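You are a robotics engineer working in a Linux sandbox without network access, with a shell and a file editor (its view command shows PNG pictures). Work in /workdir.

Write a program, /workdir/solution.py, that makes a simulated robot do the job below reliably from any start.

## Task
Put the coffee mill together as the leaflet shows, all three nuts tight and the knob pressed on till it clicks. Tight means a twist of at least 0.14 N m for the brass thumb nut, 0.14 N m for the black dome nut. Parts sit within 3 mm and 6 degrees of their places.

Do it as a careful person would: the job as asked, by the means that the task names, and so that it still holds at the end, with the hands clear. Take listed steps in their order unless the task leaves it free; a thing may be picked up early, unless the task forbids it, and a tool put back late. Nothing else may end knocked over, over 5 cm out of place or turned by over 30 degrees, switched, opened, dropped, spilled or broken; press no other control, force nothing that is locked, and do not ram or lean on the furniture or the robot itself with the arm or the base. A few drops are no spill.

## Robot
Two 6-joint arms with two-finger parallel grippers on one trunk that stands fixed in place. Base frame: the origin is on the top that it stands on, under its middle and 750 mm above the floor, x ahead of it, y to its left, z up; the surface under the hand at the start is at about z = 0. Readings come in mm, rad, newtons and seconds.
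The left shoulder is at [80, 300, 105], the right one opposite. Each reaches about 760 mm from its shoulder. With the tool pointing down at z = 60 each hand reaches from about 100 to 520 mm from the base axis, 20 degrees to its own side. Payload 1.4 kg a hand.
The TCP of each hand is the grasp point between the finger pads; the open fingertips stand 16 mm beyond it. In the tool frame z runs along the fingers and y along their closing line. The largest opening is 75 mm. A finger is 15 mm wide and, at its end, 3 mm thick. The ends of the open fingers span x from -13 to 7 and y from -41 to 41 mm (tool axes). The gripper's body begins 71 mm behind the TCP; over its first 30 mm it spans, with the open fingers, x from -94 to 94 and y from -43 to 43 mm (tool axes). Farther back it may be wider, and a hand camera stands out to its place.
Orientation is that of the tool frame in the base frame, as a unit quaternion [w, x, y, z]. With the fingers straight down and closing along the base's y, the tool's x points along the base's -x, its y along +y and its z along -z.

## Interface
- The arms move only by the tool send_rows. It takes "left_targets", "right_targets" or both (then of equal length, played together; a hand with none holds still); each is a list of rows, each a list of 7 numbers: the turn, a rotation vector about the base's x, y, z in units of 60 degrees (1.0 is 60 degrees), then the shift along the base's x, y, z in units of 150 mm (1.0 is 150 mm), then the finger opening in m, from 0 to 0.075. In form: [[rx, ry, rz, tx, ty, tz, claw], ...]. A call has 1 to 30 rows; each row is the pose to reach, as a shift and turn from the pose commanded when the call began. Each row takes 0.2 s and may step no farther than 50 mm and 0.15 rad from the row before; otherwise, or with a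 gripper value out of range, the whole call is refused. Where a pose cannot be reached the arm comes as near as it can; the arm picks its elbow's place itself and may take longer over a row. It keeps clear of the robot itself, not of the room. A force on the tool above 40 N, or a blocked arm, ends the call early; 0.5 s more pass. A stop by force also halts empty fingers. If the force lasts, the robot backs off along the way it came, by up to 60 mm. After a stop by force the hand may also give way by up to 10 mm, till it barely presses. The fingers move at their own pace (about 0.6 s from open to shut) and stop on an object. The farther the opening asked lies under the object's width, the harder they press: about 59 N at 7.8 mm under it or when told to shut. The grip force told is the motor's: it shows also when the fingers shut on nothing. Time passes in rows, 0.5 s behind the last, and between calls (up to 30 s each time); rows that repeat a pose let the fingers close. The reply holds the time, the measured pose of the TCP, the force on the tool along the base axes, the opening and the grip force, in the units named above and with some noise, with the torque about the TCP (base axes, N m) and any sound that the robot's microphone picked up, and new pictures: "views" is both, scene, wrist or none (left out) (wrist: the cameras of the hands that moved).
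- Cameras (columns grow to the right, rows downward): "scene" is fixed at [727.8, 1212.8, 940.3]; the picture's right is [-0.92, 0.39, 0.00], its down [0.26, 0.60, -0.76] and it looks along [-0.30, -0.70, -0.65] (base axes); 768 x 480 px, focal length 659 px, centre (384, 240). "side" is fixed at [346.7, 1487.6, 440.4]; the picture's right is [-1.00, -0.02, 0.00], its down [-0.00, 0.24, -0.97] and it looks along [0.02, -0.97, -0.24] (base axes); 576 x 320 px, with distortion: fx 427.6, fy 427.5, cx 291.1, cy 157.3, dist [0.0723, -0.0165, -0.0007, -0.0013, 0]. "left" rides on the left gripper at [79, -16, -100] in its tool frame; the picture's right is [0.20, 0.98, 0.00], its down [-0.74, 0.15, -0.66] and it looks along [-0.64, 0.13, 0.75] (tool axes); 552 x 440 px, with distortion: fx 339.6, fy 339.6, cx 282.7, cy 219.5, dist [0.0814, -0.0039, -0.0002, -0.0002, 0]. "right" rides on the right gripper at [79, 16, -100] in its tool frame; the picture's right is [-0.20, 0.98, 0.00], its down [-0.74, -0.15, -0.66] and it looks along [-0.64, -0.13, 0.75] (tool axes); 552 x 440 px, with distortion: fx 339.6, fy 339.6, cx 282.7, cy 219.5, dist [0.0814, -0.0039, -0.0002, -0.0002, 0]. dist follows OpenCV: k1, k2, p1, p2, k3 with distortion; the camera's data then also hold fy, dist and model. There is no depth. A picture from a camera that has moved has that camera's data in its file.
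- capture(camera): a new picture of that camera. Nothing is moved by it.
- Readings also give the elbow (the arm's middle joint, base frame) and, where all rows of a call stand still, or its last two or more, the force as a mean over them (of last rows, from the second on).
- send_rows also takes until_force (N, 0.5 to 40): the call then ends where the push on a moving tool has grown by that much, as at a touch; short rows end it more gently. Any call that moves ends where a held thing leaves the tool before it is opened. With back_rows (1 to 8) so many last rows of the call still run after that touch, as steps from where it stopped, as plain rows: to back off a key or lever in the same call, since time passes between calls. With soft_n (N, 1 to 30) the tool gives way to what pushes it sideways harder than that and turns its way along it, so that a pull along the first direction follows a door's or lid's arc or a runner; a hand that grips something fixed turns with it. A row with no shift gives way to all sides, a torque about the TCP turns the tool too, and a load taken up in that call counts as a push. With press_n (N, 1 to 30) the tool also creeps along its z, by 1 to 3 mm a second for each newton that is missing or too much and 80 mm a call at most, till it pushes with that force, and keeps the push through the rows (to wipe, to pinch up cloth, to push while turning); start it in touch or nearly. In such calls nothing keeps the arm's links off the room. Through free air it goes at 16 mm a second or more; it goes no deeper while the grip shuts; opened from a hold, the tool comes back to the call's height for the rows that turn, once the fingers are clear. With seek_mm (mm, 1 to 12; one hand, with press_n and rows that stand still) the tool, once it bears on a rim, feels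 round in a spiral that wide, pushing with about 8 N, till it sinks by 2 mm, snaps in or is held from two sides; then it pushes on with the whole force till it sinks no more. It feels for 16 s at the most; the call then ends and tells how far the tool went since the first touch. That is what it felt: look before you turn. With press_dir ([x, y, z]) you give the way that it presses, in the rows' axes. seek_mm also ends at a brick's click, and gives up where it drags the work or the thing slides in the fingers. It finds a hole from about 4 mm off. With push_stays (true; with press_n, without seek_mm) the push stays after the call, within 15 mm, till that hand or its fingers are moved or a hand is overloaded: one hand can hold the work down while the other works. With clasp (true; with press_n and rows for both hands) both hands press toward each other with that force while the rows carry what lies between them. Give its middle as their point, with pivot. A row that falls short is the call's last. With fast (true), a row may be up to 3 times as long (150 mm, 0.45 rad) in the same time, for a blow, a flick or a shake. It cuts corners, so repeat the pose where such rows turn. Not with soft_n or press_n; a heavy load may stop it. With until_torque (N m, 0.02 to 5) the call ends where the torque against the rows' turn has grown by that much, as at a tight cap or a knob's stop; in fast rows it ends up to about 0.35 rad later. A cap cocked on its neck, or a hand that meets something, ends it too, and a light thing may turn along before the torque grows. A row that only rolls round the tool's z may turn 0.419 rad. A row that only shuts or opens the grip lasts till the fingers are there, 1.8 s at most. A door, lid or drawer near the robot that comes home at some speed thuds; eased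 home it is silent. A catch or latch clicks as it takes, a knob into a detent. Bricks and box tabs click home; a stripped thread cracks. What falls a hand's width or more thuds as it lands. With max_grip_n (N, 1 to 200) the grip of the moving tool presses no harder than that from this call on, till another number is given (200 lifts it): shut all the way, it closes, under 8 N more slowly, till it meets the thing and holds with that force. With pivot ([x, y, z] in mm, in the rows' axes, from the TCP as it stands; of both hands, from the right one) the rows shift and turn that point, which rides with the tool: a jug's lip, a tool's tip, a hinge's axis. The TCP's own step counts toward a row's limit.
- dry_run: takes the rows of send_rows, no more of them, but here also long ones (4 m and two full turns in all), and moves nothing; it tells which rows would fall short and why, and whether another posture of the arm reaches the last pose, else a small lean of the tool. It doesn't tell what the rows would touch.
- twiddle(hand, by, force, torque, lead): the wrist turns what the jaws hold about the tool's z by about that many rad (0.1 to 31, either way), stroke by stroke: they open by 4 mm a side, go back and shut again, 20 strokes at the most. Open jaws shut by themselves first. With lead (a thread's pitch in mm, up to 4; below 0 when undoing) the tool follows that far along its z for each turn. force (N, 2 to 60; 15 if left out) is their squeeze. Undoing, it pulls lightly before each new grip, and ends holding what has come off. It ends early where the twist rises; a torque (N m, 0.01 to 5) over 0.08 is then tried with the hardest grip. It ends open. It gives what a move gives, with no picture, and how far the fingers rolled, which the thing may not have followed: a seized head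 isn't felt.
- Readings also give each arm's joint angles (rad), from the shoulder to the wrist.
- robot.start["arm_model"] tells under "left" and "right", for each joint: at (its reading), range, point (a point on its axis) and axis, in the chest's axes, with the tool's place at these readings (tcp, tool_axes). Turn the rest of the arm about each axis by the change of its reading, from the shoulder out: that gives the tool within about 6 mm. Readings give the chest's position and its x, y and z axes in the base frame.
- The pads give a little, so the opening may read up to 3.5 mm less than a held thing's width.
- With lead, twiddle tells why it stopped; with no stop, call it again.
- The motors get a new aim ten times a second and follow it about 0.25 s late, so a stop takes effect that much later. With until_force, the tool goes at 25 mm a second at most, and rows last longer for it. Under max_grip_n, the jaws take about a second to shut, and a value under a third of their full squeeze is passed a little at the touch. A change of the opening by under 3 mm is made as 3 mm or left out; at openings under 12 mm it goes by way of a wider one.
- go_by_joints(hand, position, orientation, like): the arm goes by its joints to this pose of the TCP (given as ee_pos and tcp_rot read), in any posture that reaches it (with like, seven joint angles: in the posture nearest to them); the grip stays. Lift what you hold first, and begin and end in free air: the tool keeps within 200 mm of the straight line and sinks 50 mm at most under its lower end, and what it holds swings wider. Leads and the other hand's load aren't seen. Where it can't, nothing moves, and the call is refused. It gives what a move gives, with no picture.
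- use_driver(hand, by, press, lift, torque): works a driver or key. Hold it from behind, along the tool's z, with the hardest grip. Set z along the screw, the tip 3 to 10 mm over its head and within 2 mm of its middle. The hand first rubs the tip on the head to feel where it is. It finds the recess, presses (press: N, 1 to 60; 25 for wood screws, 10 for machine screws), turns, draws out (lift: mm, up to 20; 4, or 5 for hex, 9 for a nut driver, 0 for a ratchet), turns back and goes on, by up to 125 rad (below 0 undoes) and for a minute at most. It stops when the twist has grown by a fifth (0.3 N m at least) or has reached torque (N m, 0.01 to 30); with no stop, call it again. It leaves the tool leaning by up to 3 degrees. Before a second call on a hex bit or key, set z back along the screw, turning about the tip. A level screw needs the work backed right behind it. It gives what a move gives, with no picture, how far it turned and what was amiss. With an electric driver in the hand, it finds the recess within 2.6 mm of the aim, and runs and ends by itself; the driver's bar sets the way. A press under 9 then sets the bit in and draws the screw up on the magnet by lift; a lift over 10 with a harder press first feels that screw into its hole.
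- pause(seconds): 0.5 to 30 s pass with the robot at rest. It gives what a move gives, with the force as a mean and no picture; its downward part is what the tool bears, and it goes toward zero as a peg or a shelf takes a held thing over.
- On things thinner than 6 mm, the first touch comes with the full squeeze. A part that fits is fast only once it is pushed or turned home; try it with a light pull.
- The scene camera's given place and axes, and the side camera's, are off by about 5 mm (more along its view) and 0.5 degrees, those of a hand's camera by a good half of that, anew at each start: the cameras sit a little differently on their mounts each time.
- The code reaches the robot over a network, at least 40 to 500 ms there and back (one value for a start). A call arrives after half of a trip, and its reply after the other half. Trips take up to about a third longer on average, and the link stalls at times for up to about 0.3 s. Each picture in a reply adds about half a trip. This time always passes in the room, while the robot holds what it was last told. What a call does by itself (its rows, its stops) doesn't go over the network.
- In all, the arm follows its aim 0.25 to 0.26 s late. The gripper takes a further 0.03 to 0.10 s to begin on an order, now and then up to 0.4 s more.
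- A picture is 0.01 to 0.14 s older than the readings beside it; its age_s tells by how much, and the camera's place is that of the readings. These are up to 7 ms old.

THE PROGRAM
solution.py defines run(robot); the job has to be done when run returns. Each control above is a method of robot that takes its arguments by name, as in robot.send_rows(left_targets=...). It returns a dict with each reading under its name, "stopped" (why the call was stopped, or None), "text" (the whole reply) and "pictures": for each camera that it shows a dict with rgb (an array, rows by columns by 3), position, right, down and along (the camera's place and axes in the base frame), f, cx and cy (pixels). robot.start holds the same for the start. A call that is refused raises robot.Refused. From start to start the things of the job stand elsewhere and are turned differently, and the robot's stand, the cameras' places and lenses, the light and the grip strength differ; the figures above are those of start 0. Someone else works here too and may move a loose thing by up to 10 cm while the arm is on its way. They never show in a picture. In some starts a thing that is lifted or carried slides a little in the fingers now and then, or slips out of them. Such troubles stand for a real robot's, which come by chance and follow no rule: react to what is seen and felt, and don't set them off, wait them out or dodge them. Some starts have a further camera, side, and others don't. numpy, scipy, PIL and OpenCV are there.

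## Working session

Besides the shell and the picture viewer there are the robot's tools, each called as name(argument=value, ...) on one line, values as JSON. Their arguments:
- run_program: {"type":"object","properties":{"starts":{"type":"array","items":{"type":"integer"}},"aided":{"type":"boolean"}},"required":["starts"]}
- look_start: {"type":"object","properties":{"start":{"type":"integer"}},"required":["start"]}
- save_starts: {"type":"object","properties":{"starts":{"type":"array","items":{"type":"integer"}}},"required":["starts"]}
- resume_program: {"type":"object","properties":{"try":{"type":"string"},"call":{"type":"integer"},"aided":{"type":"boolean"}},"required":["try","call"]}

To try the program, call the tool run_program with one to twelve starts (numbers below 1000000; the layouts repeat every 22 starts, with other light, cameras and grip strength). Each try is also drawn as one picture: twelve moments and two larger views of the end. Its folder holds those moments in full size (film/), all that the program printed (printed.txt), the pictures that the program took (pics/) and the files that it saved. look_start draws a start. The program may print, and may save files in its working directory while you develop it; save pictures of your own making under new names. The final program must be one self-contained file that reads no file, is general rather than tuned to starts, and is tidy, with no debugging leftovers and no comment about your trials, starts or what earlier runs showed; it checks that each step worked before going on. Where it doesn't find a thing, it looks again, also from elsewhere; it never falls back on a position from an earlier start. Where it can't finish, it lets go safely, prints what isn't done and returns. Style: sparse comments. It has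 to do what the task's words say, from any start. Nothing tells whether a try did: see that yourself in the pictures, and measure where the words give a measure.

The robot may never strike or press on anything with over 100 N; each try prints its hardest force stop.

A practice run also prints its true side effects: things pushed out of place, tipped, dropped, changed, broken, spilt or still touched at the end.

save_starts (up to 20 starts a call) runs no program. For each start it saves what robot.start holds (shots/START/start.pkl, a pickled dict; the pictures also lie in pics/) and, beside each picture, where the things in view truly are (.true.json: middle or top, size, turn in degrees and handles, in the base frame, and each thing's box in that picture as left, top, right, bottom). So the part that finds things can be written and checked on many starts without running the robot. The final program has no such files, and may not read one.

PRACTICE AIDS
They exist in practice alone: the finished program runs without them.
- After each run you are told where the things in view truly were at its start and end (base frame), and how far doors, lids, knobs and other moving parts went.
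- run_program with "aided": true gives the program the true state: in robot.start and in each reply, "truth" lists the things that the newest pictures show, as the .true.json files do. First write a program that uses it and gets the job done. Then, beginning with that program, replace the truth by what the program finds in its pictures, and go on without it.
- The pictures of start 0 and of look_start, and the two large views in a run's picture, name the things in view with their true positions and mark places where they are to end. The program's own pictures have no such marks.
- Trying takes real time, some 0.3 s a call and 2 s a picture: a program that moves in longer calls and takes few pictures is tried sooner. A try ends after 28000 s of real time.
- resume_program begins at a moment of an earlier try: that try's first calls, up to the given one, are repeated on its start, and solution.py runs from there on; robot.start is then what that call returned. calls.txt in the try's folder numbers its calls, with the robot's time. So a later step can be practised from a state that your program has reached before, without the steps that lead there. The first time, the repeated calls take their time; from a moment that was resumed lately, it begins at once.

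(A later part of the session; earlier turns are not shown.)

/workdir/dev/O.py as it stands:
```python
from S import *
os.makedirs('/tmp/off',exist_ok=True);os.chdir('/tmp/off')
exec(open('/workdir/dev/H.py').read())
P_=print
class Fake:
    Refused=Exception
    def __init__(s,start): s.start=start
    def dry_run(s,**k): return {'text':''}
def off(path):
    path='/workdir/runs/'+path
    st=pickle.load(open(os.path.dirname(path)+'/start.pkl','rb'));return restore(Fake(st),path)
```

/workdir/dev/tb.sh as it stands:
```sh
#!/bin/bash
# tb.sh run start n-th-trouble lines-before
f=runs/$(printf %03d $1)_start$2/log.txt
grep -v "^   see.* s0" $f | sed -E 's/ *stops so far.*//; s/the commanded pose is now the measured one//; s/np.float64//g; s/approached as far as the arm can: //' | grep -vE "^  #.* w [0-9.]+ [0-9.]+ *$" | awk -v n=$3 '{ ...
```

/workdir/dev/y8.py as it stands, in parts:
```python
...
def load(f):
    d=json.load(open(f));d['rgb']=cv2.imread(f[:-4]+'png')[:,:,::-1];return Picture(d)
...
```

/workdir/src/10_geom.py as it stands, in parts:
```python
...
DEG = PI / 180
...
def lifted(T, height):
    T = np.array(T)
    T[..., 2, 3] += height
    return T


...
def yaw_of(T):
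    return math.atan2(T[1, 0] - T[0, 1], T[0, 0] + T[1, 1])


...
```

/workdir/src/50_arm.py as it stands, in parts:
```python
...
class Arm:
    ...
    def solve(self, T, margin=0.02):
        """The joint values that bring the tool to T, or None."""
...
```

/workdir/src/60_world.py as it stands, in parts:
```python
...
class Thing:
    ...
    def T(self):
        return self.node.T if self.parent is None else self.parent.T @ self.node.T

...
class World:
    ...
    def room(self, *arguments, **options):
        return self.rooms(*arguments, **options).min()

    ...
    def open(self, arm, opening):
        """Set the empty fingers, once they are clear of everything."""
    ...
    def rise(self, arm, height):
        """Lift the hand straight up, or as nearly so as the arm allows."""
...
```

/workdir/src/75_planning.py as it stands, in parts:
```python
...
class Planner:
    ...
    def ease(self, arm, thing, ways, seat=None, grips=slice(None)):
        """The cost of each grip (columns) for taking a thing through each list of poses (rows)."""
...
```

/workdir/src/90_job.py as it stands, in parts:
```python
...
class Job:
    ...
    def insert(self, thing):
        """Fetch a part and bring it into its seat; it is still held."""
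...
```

```bash
cd /workdir && echo == 285; bash dev/tb.sh 31 285 1 14 220; echo == 281; awk '/CK dome/{p=1} p' runs/031_start281/log.txt | grep -v "^   see.* s0" | head -70 | sed -E 's/; the commanded.*//' | cut -c1-210
```

```text
== 285
   truth nut 1 [323.0, 225.0, 89.0] -165.0 0 [81.0, 96.0] est-true [11.1  5.1 -1.3] yaw 124.2 tilt 0.1
  seated (True, 'nut 1', array([ 0.05, -0.33,  0.17]), 'tilt 0.2', None)
== CK nut 1 call 444 t 994.5 real 1676
  to_seat nut 2 left w22 lean36 q[0.37 1.02 0.8  0.78 0.07 0.03]
   truth nut 2 [618.0, 528.0, 52.0] 119.0 0 [45.0, 60.0] est-true [4.5 3.2 1.9] yaw -2.2 tilt 0.0
  take (True, 'nut 2', 20.8, 'level 9.4/4.5', 'call', 459, 't', 1019.8, None)
  sink 8.0 [-0.4 -0.7 11.5  0.1 -0.  -0.1] F[ 1.5 -1.   3.8]
  peck (12.5, False, array([-0.9, -0.1, 12.2, -0. , -0.3, -0.1]))
  sink 8.0 [ 2.1  0.1 12.3  0.5 -0.6 -0.1] F[ 3.2 -0.3  4.7]
  peck (12.5, False, array([ 0.1,  0.8, 12.5,  0.5, -1. ,  0.1]))
  sink 8.0 [ 3.2  1.8 12.6  0.3 -1.   1. ] F[2.8 0.7 2. ]
  peck (12.5, True, array([-1.1, -2.3,  8.9,  0.1, -0.7,  0.8]))
  sink 2.2 [-0.5 -2.2  6.6  0.1 -0.7  0.8] F[ 1.2 -0.7  2.7]
!! TROUBLE Stuck('the left hand cannot reach') call 502 work advance advance fit_nut enter travel
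== 281
== CK dome call 565 t 1226.4 real 2966
  in_seat ('crank', array([-0.09,  0.18,  1.77]), 163.58107014170602)
  to_seat none knob
  to_spot knob left w29 lean78 q[ 1.51  0.12  2.08  0.94 -0.02 -1.72] to 380/84/-101 tilt80
   truth knob [46.0, 592.0, 58.0] -7.0 81 [40.0, 75.0] est-true [ 1.9  0.3 -0.3] yaw 168.3 tilt 80.1
  take (True, 'knob', 27.4, 'level 21.9/22.0', 'call', 580, 't', 1253.7, None)
   truth knob [83.0, 663.0, 13.0] 140.0 79 [-9.0, 35.0] est-true [ 5.6 -0.6  0.1] yaw -104.9 tilt 80.4
  put ('knob', array([-0.3, -0.6, -2. ,  3.4,  0. , -0.6]), None)
  to_seat knob left w29 lean30 q[ 1.58 -0.1   2.57 -0.2  -0.19 -0.21]
   truth knob [82.0, 663.0, 56.0] 140.0 79 [34.0, 78.0] est-true [ 5.8 -1.4  0.2] yaw -105.6 tilt 80.1
  take (True, 'knob', 26.9, 'level 22.3/22.0', 'call', 601, 't', 1280.8, None)
  sink 11.3 [ 1.9 -5.4 18.2 -2.  -0.8 -0.2] F[ 0.1 -1.5  4.9]
  peck (15.8, True, array([-0.9,  3.9, 11.6,  0.3, -0.5, -0.1]))
  sink 6.0 [-0.1  4.7  6.1  0.3 -0.5  0. ] F[ 0.2 -1.2  1.1]
  #624 send t1318 n13 l [250.5, 270.8, 34.6] F [0.7, 3.4, -1.6] T [-0.14, 0.03, -0.12] w 26.0 58.6 stopped in row 7 (left hand): the force on the tool passed its limit at 43 N (the readings are from after the s
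  press (False, array([ -17.5,   51.1, -148.8,    8.9,    3.9,   -1.1]))
   see#633 knob FAILED 0.29 p0.55 [ 5.7 11.  -3.1  1.9 -2.3 -0.1]
   see#633 knob FAILED 0.38 p0.55 [ -3.7   9.7  -0.1 -18.2 -15.    1.6]
  lose ('LOST', 'knob', array([299., 241.,  23.]))
   truth knob [246.0, 263.0, 20.0] -120.0 0 [0.0, 40.0] est-true [ 53.  -22.    3.4] yaw 36.3 tilt 5.8
  seated (False, 'knob', array([215.98, 240.61,  -3.86]), 'tilt 5.8', None)
!! TROUBLE Stuck('the knob is not in its place') call 633 work advance advance
   see#640 hopper FAILED 0.54 p0.19 [-0.2  0.5 -1.2  0.3  1.9  0.5]
   see#640 crank FAILED 0.14 p0.63 [-0.2 -1.2  2.5  1.3  1.4  1.6]
   see#640 wheel FAILED 0.33 p0.26 [-0.2  0.3 -0.4  0.5 -0.1 -0.5]
  recognise ('knob', np.float64(0.33), 640)
  recognise ('knob', np.float64(0.27), 644)
  note ('knob', 'worth 0.47', array([249., 261.,  20.]), 'yaw -1 tilt 0', (array([ 3., -2.,  0.]), -120.0, 0))
  to_seat knob left w29 lean24 q[-0.79 -0.54  2.7   0.88  0.4  -1.89]
   truth knob [245.0, 264.0, 64.0] -120.0 0 [44.0, 84.0] est-true [ 3.  -2.2  0.2] yaw -0.6 tilt 0.2
  take (True, 'knob', 27.4, 'level 21.1/22.0', 'call', 661, 't', 1406.7, None)
   see#663 crank FAILED 0.07 p0.58 [ 0.2 -2.9 -0.1 -0.5 -1.7  3.8]
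   see#663 crank FAILED 0.12 p0.58 [ 1.3 -4.7  6.9 -1.2 22.1  8.1]
   see#663 wheel FAILED 0.32 p0.26 [-0.   0.3  0.5  0.9 -0.7 -0.1]
   see#665 crank FAILED 0.26 p0.56 [  1.    1.8  -3.2   2.5 -13.3  -8.8]
   see#665 wheel FAILED 0.32 p0.25 [-0.4  0.4  0.6  1.3 -0.8 -0. ]
  sink 11.3 [-0.1 -0.4 10.6 -0.2  0.1  0.1] F[ 0.6 -0.8  0.9]
  sink 6.0 [-0.1  0.1  4.9  0.2  0.1  0.1] F[ 0.7 -1.8  1.1]
  #672 send t1422 n4 l [275.1, 241.3, 108.5] F [-2.1, 1.5, 1.7] T [-0.05, 0.14, 0.0] w 26.3 59.2 stopped in row 4 (left hand): the force on the tool passed its limit at 53 N (the readings are from after the sto
  #674 send t1425 n8 l [274.0, 242.1, 108.2] F [-2.6, 1.5, 1.8] T [0.04, 0.12, -0.02] w 26.3 59.0 stopped in row 7 (left hand): the force on the tool passed its limit at 50 N (the readings are from after the st
  #676 send t1427 n9 l [272.8, 243.5, 108.5] F [-1.7, 1.0, 3.8] T [-0.02, 0.11, 0.0] w 26.3 58.9 stopped in row 6 (left hand): the force on the tool passed its limit at 47 N (the readings are from after the sto
  #678 send t1430 n10 l [271.8, 245.1, 108.9] F [-0.7, -0.6, 2.3] T [0.06, 0.01, 0.04] w 26.3 58.8 stopped in row 6 (left hand): the force on the tool passed its limit at 50 N (the readings are from after the s
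  #680 send t1432 n11 l [270.8, 246.8, 109.4] F [-2.1, 0.7, 2.3] T [0.05, 0.03, 0.0] w 26.3 58.6 stopped in row 6 (left hand): the force on the tool passed its limit at 50 N (the readings are from after the sto
  press (False, array([-16.7,   6.1, -75.1,   1. ,   2.6,  -0.7]))
   see#686 crank FAILED 0.16 p0.44 [  0.8   4.2  -0.6  -6.3   2.  -13.9]
   see#686 knob FAILED 0.44 p0.40 [-0.1 10.8 -6.7  1.9 -1.5  0.1]
   see#687 crank FAILED 0.16 p0.44 [ -0.    3.5  -1.8  -5.7  -2.6 -14.2]
   see#687 knob FAILED 0.44 p0.40 [ 0.8 11.1 -7.8  2.3 -3.2  0.7]
   see#687 knob FAILED 0.52 p0.40 [ -3.    5.1  -3.9 -13.3   1.9   1.7]
   see#690 crank FAILED 0.11 p0.89 [-0.   0.2 -2.4  0.6 -0.9  0.7]
   see#690 knob FAILED 0.16 p0.92 [-3.5 -0.8  1.9 -2.4  0.  -0.2]
   see#690 knob FAILED 0.45 p0.92 [ -0.4   9.2  -6.8  -2.  -14.1  -2.3]
   see#692 crank FAILED 0.17 p0.81 [  1.6  -0.2  -6.   -0.  -14.9   0.6]
   see#692 knob FAILED 0.14 p0.75 [ 3.6  1.6 -1.6 -0.1 -0.6  0.3]
   see#692 knob FAILED 0.45 p0.75 [ 12.   19.1 -17.2  16.  -29.   -0.5]
  lose ('LOST', 'knob', array([292., 243.,  97.]))
   truth knob [242.0, 295.0, 13.0] 80.0 81 [-5.0, 31.0] est-true [ 50.3 -52.   83.6] yaw 6.1 tilt 5.9
  seated (False, 'knob', array([209.35, 242.59,  69.32]), 'tilt 5.9', None)
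!! TROUBLE Stuck('the knob is not in its place') call 692 work advance advance
   see#699 crank FAILED 0.10 p0.63 [-1.1  0.6 -0.1 -0.6  0.6 -8.6]
  note ('knob', 'worth 0.46', array([246., 294.,  13.]), 'yaw 168 tilt 80', (array([ 4., -1.,  0.]), 80.0, 81))
  to_seat none knob
  to_spot none knob
!! TROUBLE Stuck('the knob is out of reach') call 699 work advance advance fit_knob insert fetch rearrange
  to_seat none knob
  to_spot none knob
!! TROUBLE Stuck('the knob is out of reach') call 700 work advance advance fit_knob insert fetch rearrange
  to_seat none knob
  to_spot none knob
!! TROUBLE Stuck('the knob is out of reach') call 700 work advance advance fit_knob insert fetch rearrange
```

```bash
cd /workdir && F(){ awk "/CK $2/{p=1} /CK $3/{if(p)exit} p" runs/031_start$1/log.txt | grep -v "stroke.*f15 True" | sed -E 's/; the commanded.*//; s/np.float64//' | grep -vE "see#[0-9]+ (body|drawer|hopper|lid|nut|wheel|spindle) " | cut -c1-190; }; F 281 crank dome | tail -32;  F 281 dome end | sed -n 1,32p | grep see
```

```text
   see#488 crank s0.89 p0.25 inn [ 0.6  0.1  1.1 -1.5  0.7  1.3] 
   see#488 dome s0.75 p1.00 inn [ 0.6  0.1 -0.  -0.3  0.4 -0.2] 
   see#491 crank s0.84 p0.37 inn [-0.1  0.2  1.  -0.9  1.3  1.1] 
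   see#491 dome s0.72 p1.00 inn [ 0.5 -0.2 -0.4 -1.1 -0.9 -0.1] 
   see#493 crank s0.86 p0.43 inn [ 0.4 -0.2  0.1 -0.4  0.2  1. ] 
   see#493 dome s0.65 p1.00 inn [-1.7  1.4  2.  -1.2 -1.5  2.6] 
   see#496 crank s0.78 p0.82 inn [ 4.   3.7  2.4 -0.8 -0.4  1.5] MOVED
  #539 send t1167 n19 l [330.9, 307.4, 171.9] F [0.9, -0.4, 0.0] T [-0.01, 0.03, 0.0] w 20.7 59.2 stopped in row 5 (left hand): the torque grew by the amount asked
  stroke 247>120 at 220 f200 False tq 0.01 w20.7
  stroke 247>120 at 120 f200 True tq 0.22 w19.6
  #544 send t1184 n19 l [333.1, 309.2, 170.7] F [0.1, 0.2, 0.6] T [0.01, -0.06, -0.01] w 19.9 59.5 stopped in row 8 (left hand): the torque grew by the amount asked
  stroke 247>120 at 199 f200 False tq 0.09 w19.6
  #547 send t1189 n19 l [332.1, 306.8, 170.7] F [1.3, 1.0, 1.5] T [-0.07, 0.02, -0.06] w 19.6 59.3 stopped in row 3 (left hand): the torque grew by the amount asked
  stroke 247>120 at 233 f200 False tq 0.09 w19.6
  #550 send t1193 n19 l [332.1, 308.0, 171.2] F [1.1, 0.0, 0.2] T [0.0, 0.03, -0.06] w 19.6 59.2 stopped in row 4 (left hand): the torque grew by the amount asked
  stroke 247>120 at 226 f200 False tq -0.03 w19.6
  tighten (True, 'dome', 'left', (-0.9902680687415704))
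   see#554 crank FAILED 0.34 p0.76 [ 0.4 -0.   0.6  2.3 -1.6 15.3]
   see#554 crank FAILED 0.35 p0.76 [ 0.4 -0.4 -0.1  4.6 -2.7 17.9]
  #555 send t1204 n20 r [269.1, 149.9, 278.0] F [-1.0, -2.8, -2.1] T [0.06, 0.01, -0.04] w 0.0 45.3  right hand out of reach, approached as far as the arm can: row 14 (row 14: joint 4 at its
   see#558 crank FAILED 0.15 p0.72 [ 1.2 -0.1 -0.2 -0.3  2.  -0.6]
   see#558 crank FAILED 0.15 p0.72 [-1.5  1.4 -2.2 -2.4  3.  -3. ]
   see#558 block s0.78 p1.00 inn [-1.3  0.5 -2.7  0.4  0.4  2. ] MOVED
   see#561 crank FAILED 0.31 p0.71 [ 3.1  2.6  2.  -0.9  1.2 -3.9]
   see#561 crank FAILED 0.37 p0.71 [ 5.3  3.3  3.1 -2.5 -2.  -6.7]
   see#561 block s0.96 p1.00 inn [-0.9  0.6 -0.4  0.1 -0.  -0.4] 
   see#561 dome s0.58 p0.17 inn [ 0.4  0.4 -0.4 -0.1  0.2  0.3] 
  lose ('LOST', 'crank', array([321., 271., 158.]))
  free_crank -71.79042848592346
   see#565 dome s0.67 p1.00 inn [ 1.  -0.  -0.3 -1.1  0.1  0.1] 
   truth dome [333.0, 310.0, 164.0] 24.0 0 [154.0, 174.0] est-true [ 4.4 -0.5 -0.3] yaw 62.2 tilt 0.2
  seated (True, 'dome', array([0.3 , 0.19, 0.07]), 'tilt 0.2', None)
   see#572 knob s0.68 p1.00 inn [-1.4 -0.6  1.   1.1  0.  -0.2] 
   see#574 knob s0.75 p1.00 inn [-0.3  0.2  1.1 -0.2  0.   0. ] 
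   see#576 knob s0.74 p1.00 inn [-0.5  0.1  0.8 -0.5 -0.1  0.1] 
   see#580 knob s0.83 p0.79 inn [-0.2  0.2  0.3 -0.  -0.7  0.3] 
   see#582 knob s0.83 p0.79 inn [-0.1  0.2  0.2  0.1 -0.4 -0.3] 
   see#588 knob s0.72 p1.00 inn [-0.2 -4.3 -0.9  3.3 -0.1 -0.6] 
   see#593 knob s0.88 p1.00 inn [ 0.5  1.3  2.   1.9  0.1 -0.3] 
   see#595 knob s0.91 p1.00 inn [-0.2 -0.9  1.   0.3  0.  -0. ] 
   see#597 knob s0.83 p1.00 inn [-0.1  1.1  0.2  1.8  0.  -0.3] 
   see#601 knob s0.78 p0.70 inn [ 0.6  0.3  0.   0.3 -0.7 -0.5] 
   see#604 knob s0.81 p0.72 inn [ 0.1  0.4  0.6  0.6 -0.1 -0.5] 
   see#604 crank s0.89 p0.60 inn [-1.4  0.6  0.3  1.7  0.4  0.3] 
   see#606 knob s0.81 p0.72 inn [0.1 0.4 0.5 0.7 0.  0. ] 
   see#606 crank s0.88 p0.59 inn [-0.4 -0.1  0.1  1.7  1.1  0.1] 
   see#611 knob s0.80 p0.72 inn [-0.4  0.2  0.4  0.4  0.9  0.8] 
   see#611 crank s0.89 p0.59 inn [-0.3  0.2  0.1  3.4  2.   3.9] MOVED
```

```bash
cd /workdir && cat dev/mont.py | head -14; python - <<'E'
import sys,cv2;sys.path.insert(0,'dev')
import numpy as np
ims=[cv2.resize(cv2.imread('runs/031_start281/o/%04d.jpg'%n),None,fx=.7,fy=.7,interpolation=cv2.INTER_AREA) for n in (554,558,606,611)]
cv2.imwrite('/tmp/a.png',np.vstack([np.hstack(ims[:2]),np.hstack(ims[2:])]))
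E
grep -n "see#60[46]\|see#611" runs/031_start281/log.txt | cut -c1-150
```

```text
import sys,cv2,numpy as np
def mont(files,out,cols=2,w=768,h=480,label=True):
    ims=[]
    for f in files:
        im=cv2.imread(f) if isinstance(f,str) else f
        s=min(w/im.shape[1],h/im.shape[0])
        im=cv2.resize(im,None,fx=s,fy=s,interpolation=cv2.INTER_AREA if s<1 else cv2.INTER_CUBIC)
        c=np.zeros((h,w,3),np.uint8); c[:im.shape[0],:im.shape[1]]=im[:h,:w]
        if label and isinstance(f,str): cv2.putText(c,f[-40:],(3,14),0,0.45,(0,255,255),1)
        ims.append(c)
    while len(ims)%cols: ims.append(np.zeros((h,w,3),np.uint8))
    cv2.imwrite(out,np.vstack([np.hstack(ims[i:i+cols]) for i in range(0,len(ims),cols)]))
if __name__=='__main__':
    mont(sys.argv[5:],sys.argv[1],int(sys.argv[2]),int(sys.argv[3]),int(sys.argv[4]))
546:   see#604 knob s0.81 p0.72 inn [ 0.1  0.4  0.6  0.6 -0.1 -0.5] 
547:   see#604 body s0.79 p0.47 inn [-0.9 -0.6  0.1 -0.4  0.4  0.1] 
548:   see#604 crank s0.89 p0.60 inn [-1.4  0.6  0.3  1.7  0.4  0.3] 
549:   see#604 lid s0.93 p0.35 inn [-0.9 -0.2  0.9 -0.2 -0.1 -0. ] 
550:   see#604 wheel s0.47 p0.34 inn [0.4 0.6 2.  0.7 0.5 1.3] 
551:   see#604 nut 1 s0.67 p0.32 inn [-0.7  0.2  1.3 -0.2  0.2 -0.1] 
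552:   see#606 knob s0.81 p0.72 inn [0.1 0.4 0.5 0.7 0.  0. ] 
553:   see#606 body s0.81 p0.47 inn [-0.5 -0.9 -0.7 -0.3  0.6  0.1] 
554:   see#606 crank s0.88 p0.59 inn [-0.4 -0.1  0.1  1.7  1.1  0.1] 
555:   see#606 lid s0.92 p0.36 inn [-0.5 -0.1  0.4 -0.2 -0.  -0.4] 
556:   see#606 wheel s0.49 p0.35 inn [ 0.3  0.3  0.2  2.1  0.3 -0.3] 
557:   see#606 nut 1 s0.61 p0.35 inn [ 1.  -0.1  0.7  0.9  0.3  0.1] 
559:   see#611 knob s0.80 p0.72 inn [-0.4  0.2  0.4  0.4  0.9  0.8] 
560:   see#611 body s0.78 p0.49 inn [ 0.7 -1.  -0.6  0.  -0.3  0.3] 
561:   see#611 crank s0.89 p0.59 inn [-0.3  0.2  0.1  3.4  2.   3.9] MOVED
562:   see#611 lid s0.91 p0.36 inn [-0.1 -0.3  0.3 -0.2 -0.1  0.2] 
563:   see#611 wheel s0.50 p0.37 inn [ 0.3  0.4  0.5  2.9  0.7 -1.3] 
564:   see#611 nut 1 s0.68 p0.62 inn [ 0.8 -0.6 -0.1 -1.   0.6  0.2] 
```

View /tmp/a.png

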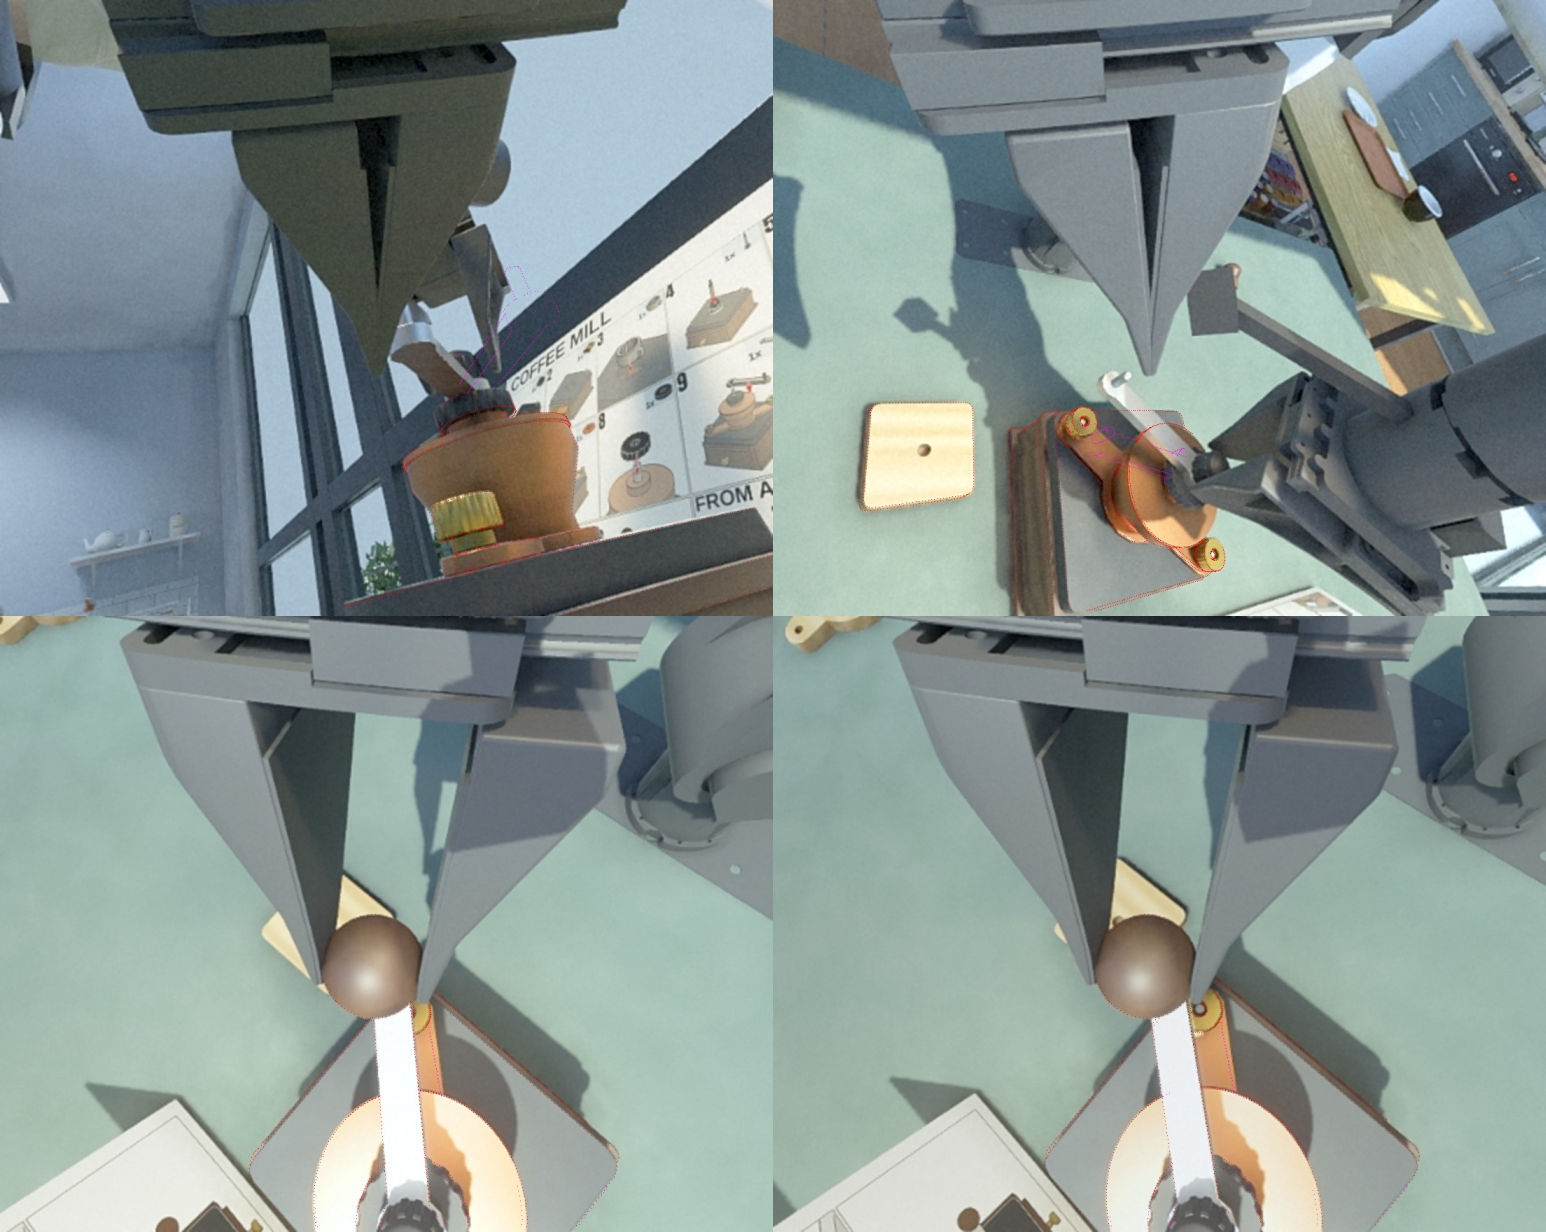

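```bash
cd /workdir && for s in 272 276 286 269 278 267; do echo == $s; awk '/CK crank/{p=1} p' runs/031_start$s/log.txt | sed -E 's/; the commanded.*//; s/np.float64//' | grep -E "free_crank|TROUBLE|in_seat|lose|seated|press|point_crank|peck|sink (11.3|6.0)|crank FAILED|limit at|tighten" | cut -c1-150 | awk '/crank FAILED/{n++; next} {if(n)print "   (crank failed x" n ")"; n=0; print}' | head -34; done
```

```text
== 272
  tighten (True, 'dome', 'left', (-0.9902680687415704))
   (crank failed x6)
  lose ('LOST', 'crank', array([308., 306., 158.]))
  free_crank 130.69386062221517
  seated (np.False_, 'dome', array([-0.02, -0.33,  5.93]), 'tilt 1.7', None)
!! TROUBLE Stuck('the dome is not in its place') call 744 work advance advance
  in_seat ('crank', array([ 0.02, -0.05,  4.12]), -31.142608311485322)
  tighten (True, 'dome', 'left', (-0.9902680687415704))
   (crank failed x6)
  lose ('LOST', 'crank', array([325., 304., 158.]))
  free_crank 109.09823515965418
  seated (np.False_, 'dome', array([0.16, 0.33, 5.49]), 'tilt 0.9', None)
!! TROUBLE Stuck('the dome is not in its place') call 785 work advance advance
  in_seat ('crank', array([2.38, 0.05, 4.21]), -73.44593383221209)
  tighten (True, 'dome', 'left', (-0.9902680687415704))
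   (crank failed x6)
  lose ('LOST', 'crank', array([330., 308., 158.]))
  free_crank 99.4310120985773
  seated (True, 'dome', array([-0.09, -0.12, -0.07]), 'tilt 0.1', None)
  in_seat ('crank', array([-0.34, -1.38,  0.15]), -88.07838389720878)
  sink 11.3 [ 1.2 -2.6 16.  -1.1 -0.5  0. ] F[ 1.7 -1.2  2.7]
  peck (15.8, True, array([-0.2, -0.5, 10.4,  0. ,  0.1, -0.1]))
  sink 6.0 [-0.4 -0.3  6.3  0.   0.1 -0.1] F[1.  0.1 0.7]
  press (True, array([ 3. , -0.4, -0.5, -0.7, -1.3,  0.7]))
  seated (True, 'knob', array([-0.69, -0.26,  0.02]), 'tilt 0.3', None)
  point_crank 80.39090636331451
  point_crank 50.50262984884394
  point_crank 21.9609541836787
  point_crank 0.5067697327401482
== 276
   (crank failed x1)
  tighten (True, 'dome', 'left', (-0.848048096156426))
   (crank failed x2)
  free_crank -1.1068221146991077
  seated (True, 'dome', array([0.13, 0.07, 0.26]), 'tilt 0.3', None)
  lose ('LOST', 'knob', array([285., 849.,  13.]))
  sink 11.3 [-0.2  0.1  9.8  0.   0.1 -0. ] F[ 2.  -0.8  1.2]
  sink 6.0 [-0.1 -0.2  4.6 -0.   0.1 -0.1] F[ 0.  -0.1  0.9]
  press (True, array([-0.2,  0.1,  1.2, -0.1,  0. ,  0. ]))
  seated (True, 'knob', array([-0.01, -0.61,  0.4 ]), 'tilt 0.3', None)
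== 286
  peck (13.6, True, array([0.6, 1.3, 8. , 0.2, 0.3, 0.3]))
  tighten (True, 'dome', 'left', (-0.848048096156426))
   (crank failed x2)
  free_crank 0.5371917764117722
  seated (True, 'dome', array([-0.31,  0.49,  0.25]), 'tilt 0.3', None)
  sink 11.3 [-0.3  0.1  8.1 -0.3 -0.2 -0.3] F[ 4.  -1.3  1.4]
  sink 6.0 [-0.3  0.4  3.9 -0.1 -0.2 -0.1] F[ 2.2 -0.6  1.7]
  press (True, array([0.3, 0.9, 0.2, 0.8, 0.7, 0. ]))
  seated (True, 'knob', array([0.58, 0.22, 0.38]), 'tilt 0.3', None)
== 269
  tighten (True, 'dome', 'left', (-0.848048096156426))
   (crank failed x2)
  free_crank 0.5731292975832006
  seated (True, 'dome', array([-0.13, -0.28,  0.24]), 'tilt 0.2', None)
  sink 11.3 [ 0.9 -1.7 12.9 -0.6 -0.   0.1] F[-0.1 -0.3  1.5]
  sink 6.0 [ 1.1 -0.2  5.7 -0.2  0.   0.1] F[ 0.   1.2 -0.3]
  press (True, array([ 0.2, -0.4,  0.9, -0. , -0.2, -0.2]))
  seated (True, 'knob', array([0.28, 0.83, 0.15]), 'tilt 0.3', None)
== 278
  tighten (True, 'dome', 'left', (-0.9612616959383189))
   (crank failed x6)
  lose ('LOST', 'crank', array([327., 157., 157.]))
  free_crank 73.28140476093822
  seated (True, 'dome', array([-0.75,  0.45,  0.35]), 'tilt 0.4', None)
  in_seat ('crank', array([0.64, 0.19, 1.79]), 72.93339724687554)
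  sink 11.3 [ 1.4  1.9 16.3  0.7 -0.6 -0.3] F[4.8 0.1 3.8]
  peck (15.8, False, array([-0.5, -1.3, 15.8,  0.5, -0.4,  0.1]))
  sink 11.3 [ 1.5  0.6 17.4  1.3 -0.7 -0.2] F[1.  1.4 4.3]
  peck (15.8, False, array([-1.1,  0.2, 16.3,  0.5, -0.4, -0. ]))
  sink 11.3 [-0.8  1.  19.   0.9 -1.  -0.4] F[1.7 1.8 6. ]
  peck (15.8, True, array([-0.7, -0.2, 12.5,  0.3, -0.8, -0.6]))
  sink 6.0 [-0.8  0.3  6.1  0.1 -0.5 -0.7] F[ 0.7 -0.4  0.7]
  press (True, array([ 0.3,  0.9,  3.7,  0.8, -0.7, -1. ]))
  seated (True, 'knob', array([ 0.11, -0.45,  0.08]), 'tilt 0.1', None)
  point_crank 52.892153860123614
  point_crank 21.92011255102995
  point_crank 1.1166803267039394
== 267
   (crank failed x1)
  peck (13.6, False, array([ 0.7,  0. , 12.7, -0.3,  0.7,  0. ]))
  peck (13.6, False, array([ 0.2, -1. , 12.6, -0.4,  0.7,  0. ]))
   (crank failed x1)
  peck (13.6, False, array([ 1.7,  2.1, 12.6, -0.3,  0.7,  1.1]))
  peck (13.6, True, array([-2.3, -1. ,  8.3, -0.1,  0.2, -0.9]))
  tighten (True, 'dome', 'left', (-0.9902680687415704))
   (crank failed x6)
  lose ('LOST', 'crank', array([333., 282., 158.]))
  free_crank 112.60122788415563
  seated (np.False_, 'dome', array([-0.64,  0.08,  5.7 ]), 'tilt 2.1', None)
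!! TROUBLE Stuck('the dome is not in its place') call 555 work advance advance
!! TROUBLE Stuck('not found: crank') call 672 work advance advance find_lost
  in_seat ('crank', array([ 0.81, -2.17,  2.86]), -130.96961576005504)
  tighten (False, 'dome', 'left', (-0.9902680687415704))
   (crank failed x5)
  free_crank 124.39247688410256
  seated (True, 'dome', array([-0.42, -0.58,  0.13]), 'tilt 0.1', None)
!! TROUBLE Stuck('the dome is not in its place') call 742 work advance advance
  tighten (True, 'dome', 'left', (-0.9902680687415704))
   (crank failed x5)
  free_crank 1.4446091900818738
  seated (True, 'dome', array([-0.47, -0.85,  0.38]), 'tilt 0.1', None)
  lose ('LOST', 'knob', array([512., 540.,  13.]))
  sink 11.3 [ 1.7 -1.  18.3  0.2 -0.9 -0.1] F[0.2 0.7 3.4]
  peck (15.8, False, array([-0.4,  0.9, 16.1,  0. , -0.6, -0.1]))
  sink 11.3 [-0.6 -0.7 16.3  0.4 -0.5  0.3] F[0.3 1.9 3.5]
  peck (15.8, False, array([-0.4, -1.4, 16.4,  0. , -0.7,  0.1]))
  sink 11.3 [-0.8 -0.2 16.   0.5 -0.4  1. ] F[0.5 1.  4.2]
  peck (15.8, False, array([ 0.4, -0.5, 16. , -0. , -0.5,  1.1]))
  sink 11.3 [ 0.1 -1.  16.   0.2 -0.3 -1.1] F[1.2 0.7 2.2]
  peck (15.8, False, array([-1.1,  0.4, 15.2, -0.1, -0.4, -1.3]))
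   (crank failed x1)
  sink 11.3 [-0.8 -0.1 15.1  0.3 -0.1 -0.2] F[1.1 1.8 3.1]
```

```bash
cd /workdir && awk '/CK crank/{p=1} p' runs/031_start272/log.txt | sed -E 's/; the commanded.*//; s/np.float64//; s/ \(left hand\): the torque grew by the amount asked//' | grep -vE "see#[0-9]+ (body|drawer|hopper|lid|nut|wheel|spindle|block) |^  #.*stopped in row [0-9]+$" | cut -c1-150 | sed -n '8,100p' | awk '/stroke/{printf "%s at%s %s %s tq%s %s | ", $2,$4,$5,substr($6,1,1),$8,$9; next} {print}' | head -60
```

```text
  take (True, 'dome', 20.2, 'level 2.2/2.5', 'call', 692, 't', 1430.9, None)
   see#694 dome s0.76 p0.60 inn [ 0.5 -1.7 -1.1 -1.1  0.8  0.4] 
   see#694 crank s0.73 p0.96 inn [-0.4  0.1  0.6 -1.3 -0.2  0.3] 
   see#696 dome s0.78 p0.60 inn [ 0.4 -1.4 -0.9 -1.1  0.5  0.2] 
   see#696 crank s0.73 p0.95 inn [-0.3  0.1  0.3 -1.4  0.  -0.2] 
  sink 9.1 [-0.3 -0.8  9.2  0.   0.  -0.1] F[1.5 0.6 2.9]
  sink 2.7 [-0.1 -0.4  6.5 -0.6 -0.1  0. ] F[1.9 0.1 4.5]
   see#705 crank s0.74 p0.87 inn [-0.4  0.6 -0.2 -1.  -0.8 -1.5] MOVED
   see#705 dome s0.74 p1.00 inn [ 0.8 -0.3  0.1 -0.1 -1.3  0. ] 
   see#708 crank s0.73 p0.84 inn [ 0.4  0.   0.1 -0.4 -0.2  0.2] 
   see#708 dome s0.68 p1.00 inn [ 0.   0.4  0.  -1.2  0.6 -0.4] 
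   see#710 crank s0.75 p0.82 inn [-0.1  0.3 -0.1 -0.   0.1 -0.1] 
   see#710 dome s0.70 p1.00 inn [-0.3  0.5  0.2 -0.9 -0.5  0.5] 
   see#713 crank s0.86 p0.62 inn [ 0.4 -1.4 -1.1  0.7  1.   0.4] 
52>-90 at-89 f15 T tq0.07 w22.9 | 52>-90 at-89 f15 T tq0.13 w20.4 | 52>-90 at46 f15 F tq0.00 w22.9 | 52>-90 at32 f200 F tq0.01 w22.5 | 52>-90 at40 f200 F tq0.01 w22.1 | 52>-90 at34 f200 F tq0.02 w22.1 |   tighten (True, 'dome', 'left', (-0.9902680687415704))
   see#733 crank FAILED 0.08 p0.77 [ 0.2 -0.8  1.2  0.5 -1.1  0.4]
   see#733 crank FAILED 0.24 p0.77 [  0.4   0.9   0.2  -1.4  -1.6 -36.1]
  #734 send t1520 n25 r [286.8, 225.1, 234.4] F [2.0, 2.5, -0.1] T [0.03, -0.11, -0.03] w 0.0 40.0  right hand out of reach, approached as far as the 
   see#737 crank FAILED 0.13 p0.74 [-1.3  0.5 -1.   0.3  0.7 -2.2]
   see#737 crank FAILED 0.12 p0.74 [-3.6  0.2 -1.4 -2.5  4.3 -3.3]
   see#739 crank FAILED 0.06 p0.73 [-0.1 -0.2 -0.1  0.1  0.4  0.9]
   see#739 crank FAILED 0.14 p0.73 [ -2.4   0.5   0.3   6.   -6.5 -50.3]
  lose ('LOST', 'crank', array([308., 306., 158.]))
  free_crank 130.69386062221517
   see#744 dome s0.66 p1.00 inn [ 0.7 -0.6  7.1  1.4  1.   6.8] MOVED
   truth dome [314.0, 349.0, 171.0] 30.0 1 [160.0, 181.0] est-true [ 1.  -3.1 -1.5] yaw -98.8 tilt 1.5
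  seated (np.False_, 'dome', array([-0.02, -0.33,  5.93]), 'tilt 1.7', None)
!! TROUBLE Stuck('the dome is not in its place') call 744 work advance advance
  in_seat ('crank', array([ 0.02, -0.05,  4.12]), -31.142608311485322)
   see#750 crank s0.88 p0.33 inn [-0.1  1.9 -1.4  8.8  2.1 -0.9] 
   see#750 dome s0.67 p1.00 inn [ 0.3 -0.   1.4  2.1  2.6  0.6] 
   see#752 crank s0.86 p0.36 inn [-0.2  0.4 -1.4  3.1 -0.3  0. ] 
   see#752 dome s0.71 p1.00 inn [ 0.1 -0.   0.4  1.8  0.1  1.1] 
   see#755 crank s0.75 p0.79 inn [-0.3  0.5  1.3 -7.1  0.3 -1.7] MOVED
52>-90 at-89 f15 T tq0.08 w23.3 | 52>-90 at-89 f15 T tq0.09 w22.7 | 52>-90 at-17 f15 F tq0.03 w20.4 | 52>-90 at39 f200 F tq-0.05 w22.1 | 52>-90 at33 f200 F tq0.00 w22.1 | 52>-90 at43 f200 F tq-0.02 w22.3 |   tighten (True, 'dome', 'left', (-0.9902680687415704))
   see#775 crank FAILED 0.09 p0.78 [-0.1  0.3 -0.4 -0.7  0.1 -1.2]
   see#775 crank FAILED 0.09 p0.78 [-1.8  0.2  1.9 10.   0.4  1. ]
  #776 send t1627 n24 r [311.9, 239.1, 211.4] F [-6.3, -6.3, -1.4] T [0.02, -0.04, -0.04] w 0.0 40.6  right hand out of reach, approached as far as th
   see#779 crank FAILED 0.11 p0.62 [ 0.  -1.8  0.  -0.6  0.1  1.8]
   see#779 crank FAILED 0.10 p0.62 [ 3.4 -3.   1.  -8.5 -1.   2. ]
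   see#781 crank FAILED 0.07 p0.56 [-0.2  0.5  0.1 -0.   0.6 -1. ]
   see#781 crank FAILED 0.08 p0.56 [ 0.8  2.   0.2 -5.9  4.2  0.4]
  lose ('LOST', 'crank', array([325., 304., 158.]))
  free_crank 109.09823515965418
   see#785 dome s0.67 p1.00 inn [ 0.4 -0.   6.1 -0.   1.  -1.6] MOVED
   truth dome [315.0, 348.0, 171.0] -6.0 2 [160.0, 181.0] est-true [ 1.6 -3.1 -1.6] yaw -42.1 tilt 1.1
  seated (np.False_, 'dome', array([0.16, 0.33, 5.49]), 'tilt 0.9', None)
!! TROUBLE Stuck('the dome is not in its place') call 785 work advance advance
  in_seat ('crank', array([2.38, 0.05, 4.21]), -73.44593383221209)
   see#791 crank s0.88 p0.37 inn [-0.2 -1.5  1.2  0.3  1.7  1. ] 
   see#791 dome s0.67 p1.00 inn [ 0.8 -0.3  0.8  1.8  0.   0.9] 
   see#793 crank s0.89 p0.42 inn [-0.  -0.5  0.7 -0.1  0.8  0.3] 
   see#793 dome s0.74 p1.00 inn [ 0.2 -0.  -0.2 -1.   0.   0.8] 
   see#796 crank s0.80 p0.77 inn [ 0.6  0.8 -0.2 -0.9 -0.8 -0.5] 
52>-90 at-89 f15 T tq0.08 w22.7 | 52>-90 at-89 f15 T tq0.10 w21.4 | 52>-90 at-89 f15 T tq0.12 w20.4 |   #804 send t1711 n13 l [313.9, 349.0, 172.5] F [1.45, -0.16, 0.72] T [-0.03, -0.01, 0.03] w 20.6 11.2 stopped in row 13 (left hand): the held thing l
52>-90 at-89 f15 T tq0.09 w20.4 | 52>-90 at-89 f15 T tq0.13 w20.4 | 52>-90 at-89 f15 T tq0.05 w20.4 | 52>-90 at-89 f15 T tq0.16 w20.4 | 52>-90 at-89 f15 T tq0.10 w20.2 | 52>-90 at-89 f15 T tq0.07 w20.2 | 52>-90 at-89 f15 T tq0.13 w20.2 | 52>-90 at-89 f15 T tq0.04 w20.2 | 52>-90 at-89 f15 T tq0.06 w20.2 | 52>-90 at-89 f15 T tq0.08 w20.2 | 52>-90 at-89 f15 T tq0.09 w19.9 | 52>-90 at-89 f15 T tq0.09 w20.2 | 52>-90 at-89 f15 T tq0.12 w20.2 | 52>-90 at-89 f15 T tq0.11 w20.2 | 52>-90 at-89 f15 T tq0.15 w20.2 | 52>-90 at-23 f200 F tq0.02 w19.3 | 52>-90 at45 f200 F tq-0.05 w20.6 | 52>-90 at47 f200 F tq0.00 w19.9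 |   tighten (True, 'dome', 'left', (-0.9902680687415704))
   see#846 crank FAILED 0.18 p0.76 [-0.6 -0.   0.7 -0.2 -0.7 -0.1]
   see#846 crank FAILED 0.18 p0.76 [-2.6 -0.1 -0.  -4.  -1.7  0.2]
  #847 send t1874 n24 r [331.4, 239.2, 212.8] F [-1.4, -1.5, 0.1] T [-0.07, -0.03, -0.03] w 0.0 40.4  right hand out of reach, approached as far as th
   see#850 crank FAILED 0.13 p0.49 [-0.   1.8 -0.1 -0.4 -0.2 -2.9]
```

```bash
cd /workdir/dev && cat >> O.py <<'E'
def offj(path):
    w=off(path);S=pickle.load(open('/workdir/runs/'+path,'rb'));P=Planner(w);P.site,w.table=S['site'],S['table']
    for k,(f,h) in S.get('fast',{}).items(): w[k].fast,w[k].hint=f,h
    return w,P
def why(w,P,t):
    import collections
    for arm in w.arms:
        way=[t.T,lifted(t.T,P.rise(t))];cost=P.ease(arm,t,[way])[0];C=collections.Counter()
        for g in np.flatnonzero(np.isfinite(cost)):
            G,op=P.tools[t.kind][g],P.holds[t.kind][g].opening
            path=[arm.solve(T@G,.03) for T in [way[0],lifted(way[0],15),way[1]]]
            if any(q is None for q in path): C['ik']+=1;continue
            base=w.room(arm,path,op,None,[],-2,True)
            each={n:w.room(arm,path,op,None,[(o.solid,o.T)],-2,True) for n,o in w.things.items() if o.known and o is not t}
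            n=min(each,key=each.get)
            C[('base',int(base//5*5)) if base<.5 else (n,int(each[n]//5*5)) if each[n]<.5 else 'self' if w.room(arm,path[:2],op,None,[(t.solid,way[0])],-2,True)<-.5 else 'ok']+=1
        print(arm.name,np.isfinite(cost).sum(),dict(C))
E
cat > p4.py <<'E'
from O import *
for s in (270,273):
    w,P=offj('031_start%d/ck_wheel.pkl'%s);t=w['crank'];print(s,t.T[:3,3],yaw_of(t.T)/DEG);why(w,P,t)
w,P=offj('031_start267/ck_dome.pkl');t=w['knob']
E
OMP_NUM_THREADS=1 python p4.py; cd ..;  bash dev/tb.sh 31 267 5 40 200 | grep -v "peck\|sink" | tail -22; bash dev/tb.sh 31 267 6 8 200
```

```text
270 [142.92 265.85   0.03] -46.812263352390715
left 12 {('base', -10): 3, ('base', -45): 1, ('base', -55): 1, ('base', -60): 5, ('base', -65): 1, 'ik': 1}
right 5 {('base', -10): 3, ('base', -25): 1, ('block', -15): 1}
273 [128.11 182.87   0.07] -128.056976623491
left 68 {('base', -45): 1, ('base', -35): 1, ('base', -20): 1, ('base', -5): 4, 'ok': 48, ('base', -15): 2, ('base', -10): 8, ('base', -50): 1, ('base', -40): 1, ('base', -30): 1}
right 21 {'ok': 4, ('base', -5): 5, ('base', -10): 4, ('base', -20): 2, ('base', -25): 2, ('base', -35): 1, ('base', -40): 1, ('base', -45): 1, ('base', -15): 1}
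   see#901 crank FAILED 0.39 p0.13 [-0.3 -0.6  0.9  1.8  0.3 -4.2]
   see#903 hopper FAILED 0.49 p0.31 [ 0.6 -0.3  1.1  0.3  0.2 -0.5]
   see#912 hopper FAILED 0.52 p0.31 [-0.5 -0.1 -0.1  0.2  0.3 -0.2]
  #928 send t2498 n6 l [415.0, 340.7, 89.6] F [-0.9, -0.4, -2.4] T [0.06, -0.09, -0.08] w 25.9 57.1 stopped in row 6 (left hand): the force on the tool passed its limit at 50 N (the readings are from 
  #931 send t2503 n4 l [420.0, 337.8, 94.6] F [-0.3, -0.1, 1.5] T [-0.07, -0.09, 0.01] w 25.9 56.7 stopped in row 2 (left hand): the force on the tool passed its limit at 42 N (the readings are from a
  press (False, array([  -0.4,    3.6, -100. ,   -0.6,   -2.6,    4. ]))
   see#937 hopper FAILED 0.39 p0.15 [ 1.3 -0.2  1.8  0.7 -0.9 -0.8]
   see#937 drawer FAILED 0.21 p0.20 [ 1.2 -1.8 -0.3 -3.  -1.3  0.5]
   see#937 crank FAILED 0.12 p0.60 [-0.7 -0.1 -0.1 -1.4  0.4 -0.2]
   see#937 lid FAILED 0.21 p0.15 [-1.   0.1  0.3  1.2  0.9  1.2]
   see#937 knob FAILED 0.04 p0.81 [ 1.5 -1.2 -0.2  1.1 -0.  -0.3]
   see#937 wheel FAILED 0.13 p0.18 [-0.4  1.   1.5 -0.1  0.2  0.3]
   see#938 drawer FAILED 0.20 p0.20 [ 1.1 -1.7  0.3 -3.8  0.2  0.6]
   see#938 crank FAILED 0.13 p0.60 [-0.2 -0.   0.8 -2.1 -0.3  0.1]
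   see#938 lid FAILED 0.20 p0.15 [-1.   0.2  0.3  1.2  0.1  0.9]
   see#938 knob FAILED 0.05 p0.81 [ 0.6 -0.2  1.   0.1 -0.4 -0.2]
   see#938 knob FAILED 0.13 p0.81 [-6.5 -3.8  0.5 17.4 -4.2  0.2]
   see#938 wheel FAILED 0.15 p0.18 [-0.2  1.1  1.4 -1.2 -0.1 -0. ]
  lose ('LOST', 'knob', array([422., 338.,  74.]))
   truth knob [504.0, 349.0, 13.0] -47.0 79 [-9.0, 35.0] est-true [-81.7 -11.4  61.2] yaw -54.1 tilt 1.9
  seated (False, 'knob', array([337.25, 338.27,  46.79]), 'tilt 1.9', None)
!! TROUBLE Stuck('the knob is not in its place') call 938 work advance advance
  seated (False, 'knob', array([337.25, 338.27,  46.79]), 'tilt 1.9', None)
!! TROUBLE Stuck('the knob is not in its place') call 938 work advance advance
   see#945 crank FAILED 0.12 p0.82 [ 0.4  3.7 -3.6 -0.  -1.7 -6. ]
   see#945 wheel FAILED 0.23 p0.16 [-1.2  0.6  0.3 -0.7  0.9 -0.1]
  note ('knob', 'worth 0.70', array([507., 356.,  13.]), 'yaw -162 tilt 80', (array([3., 7., 0.]), -47.0, 79))
  to_seat none knob
  to_spot none knob
!! TROUBLE Stuck('the knob is out of reach') call 945 work advance advance fit_knob insert fetch rearrange
```

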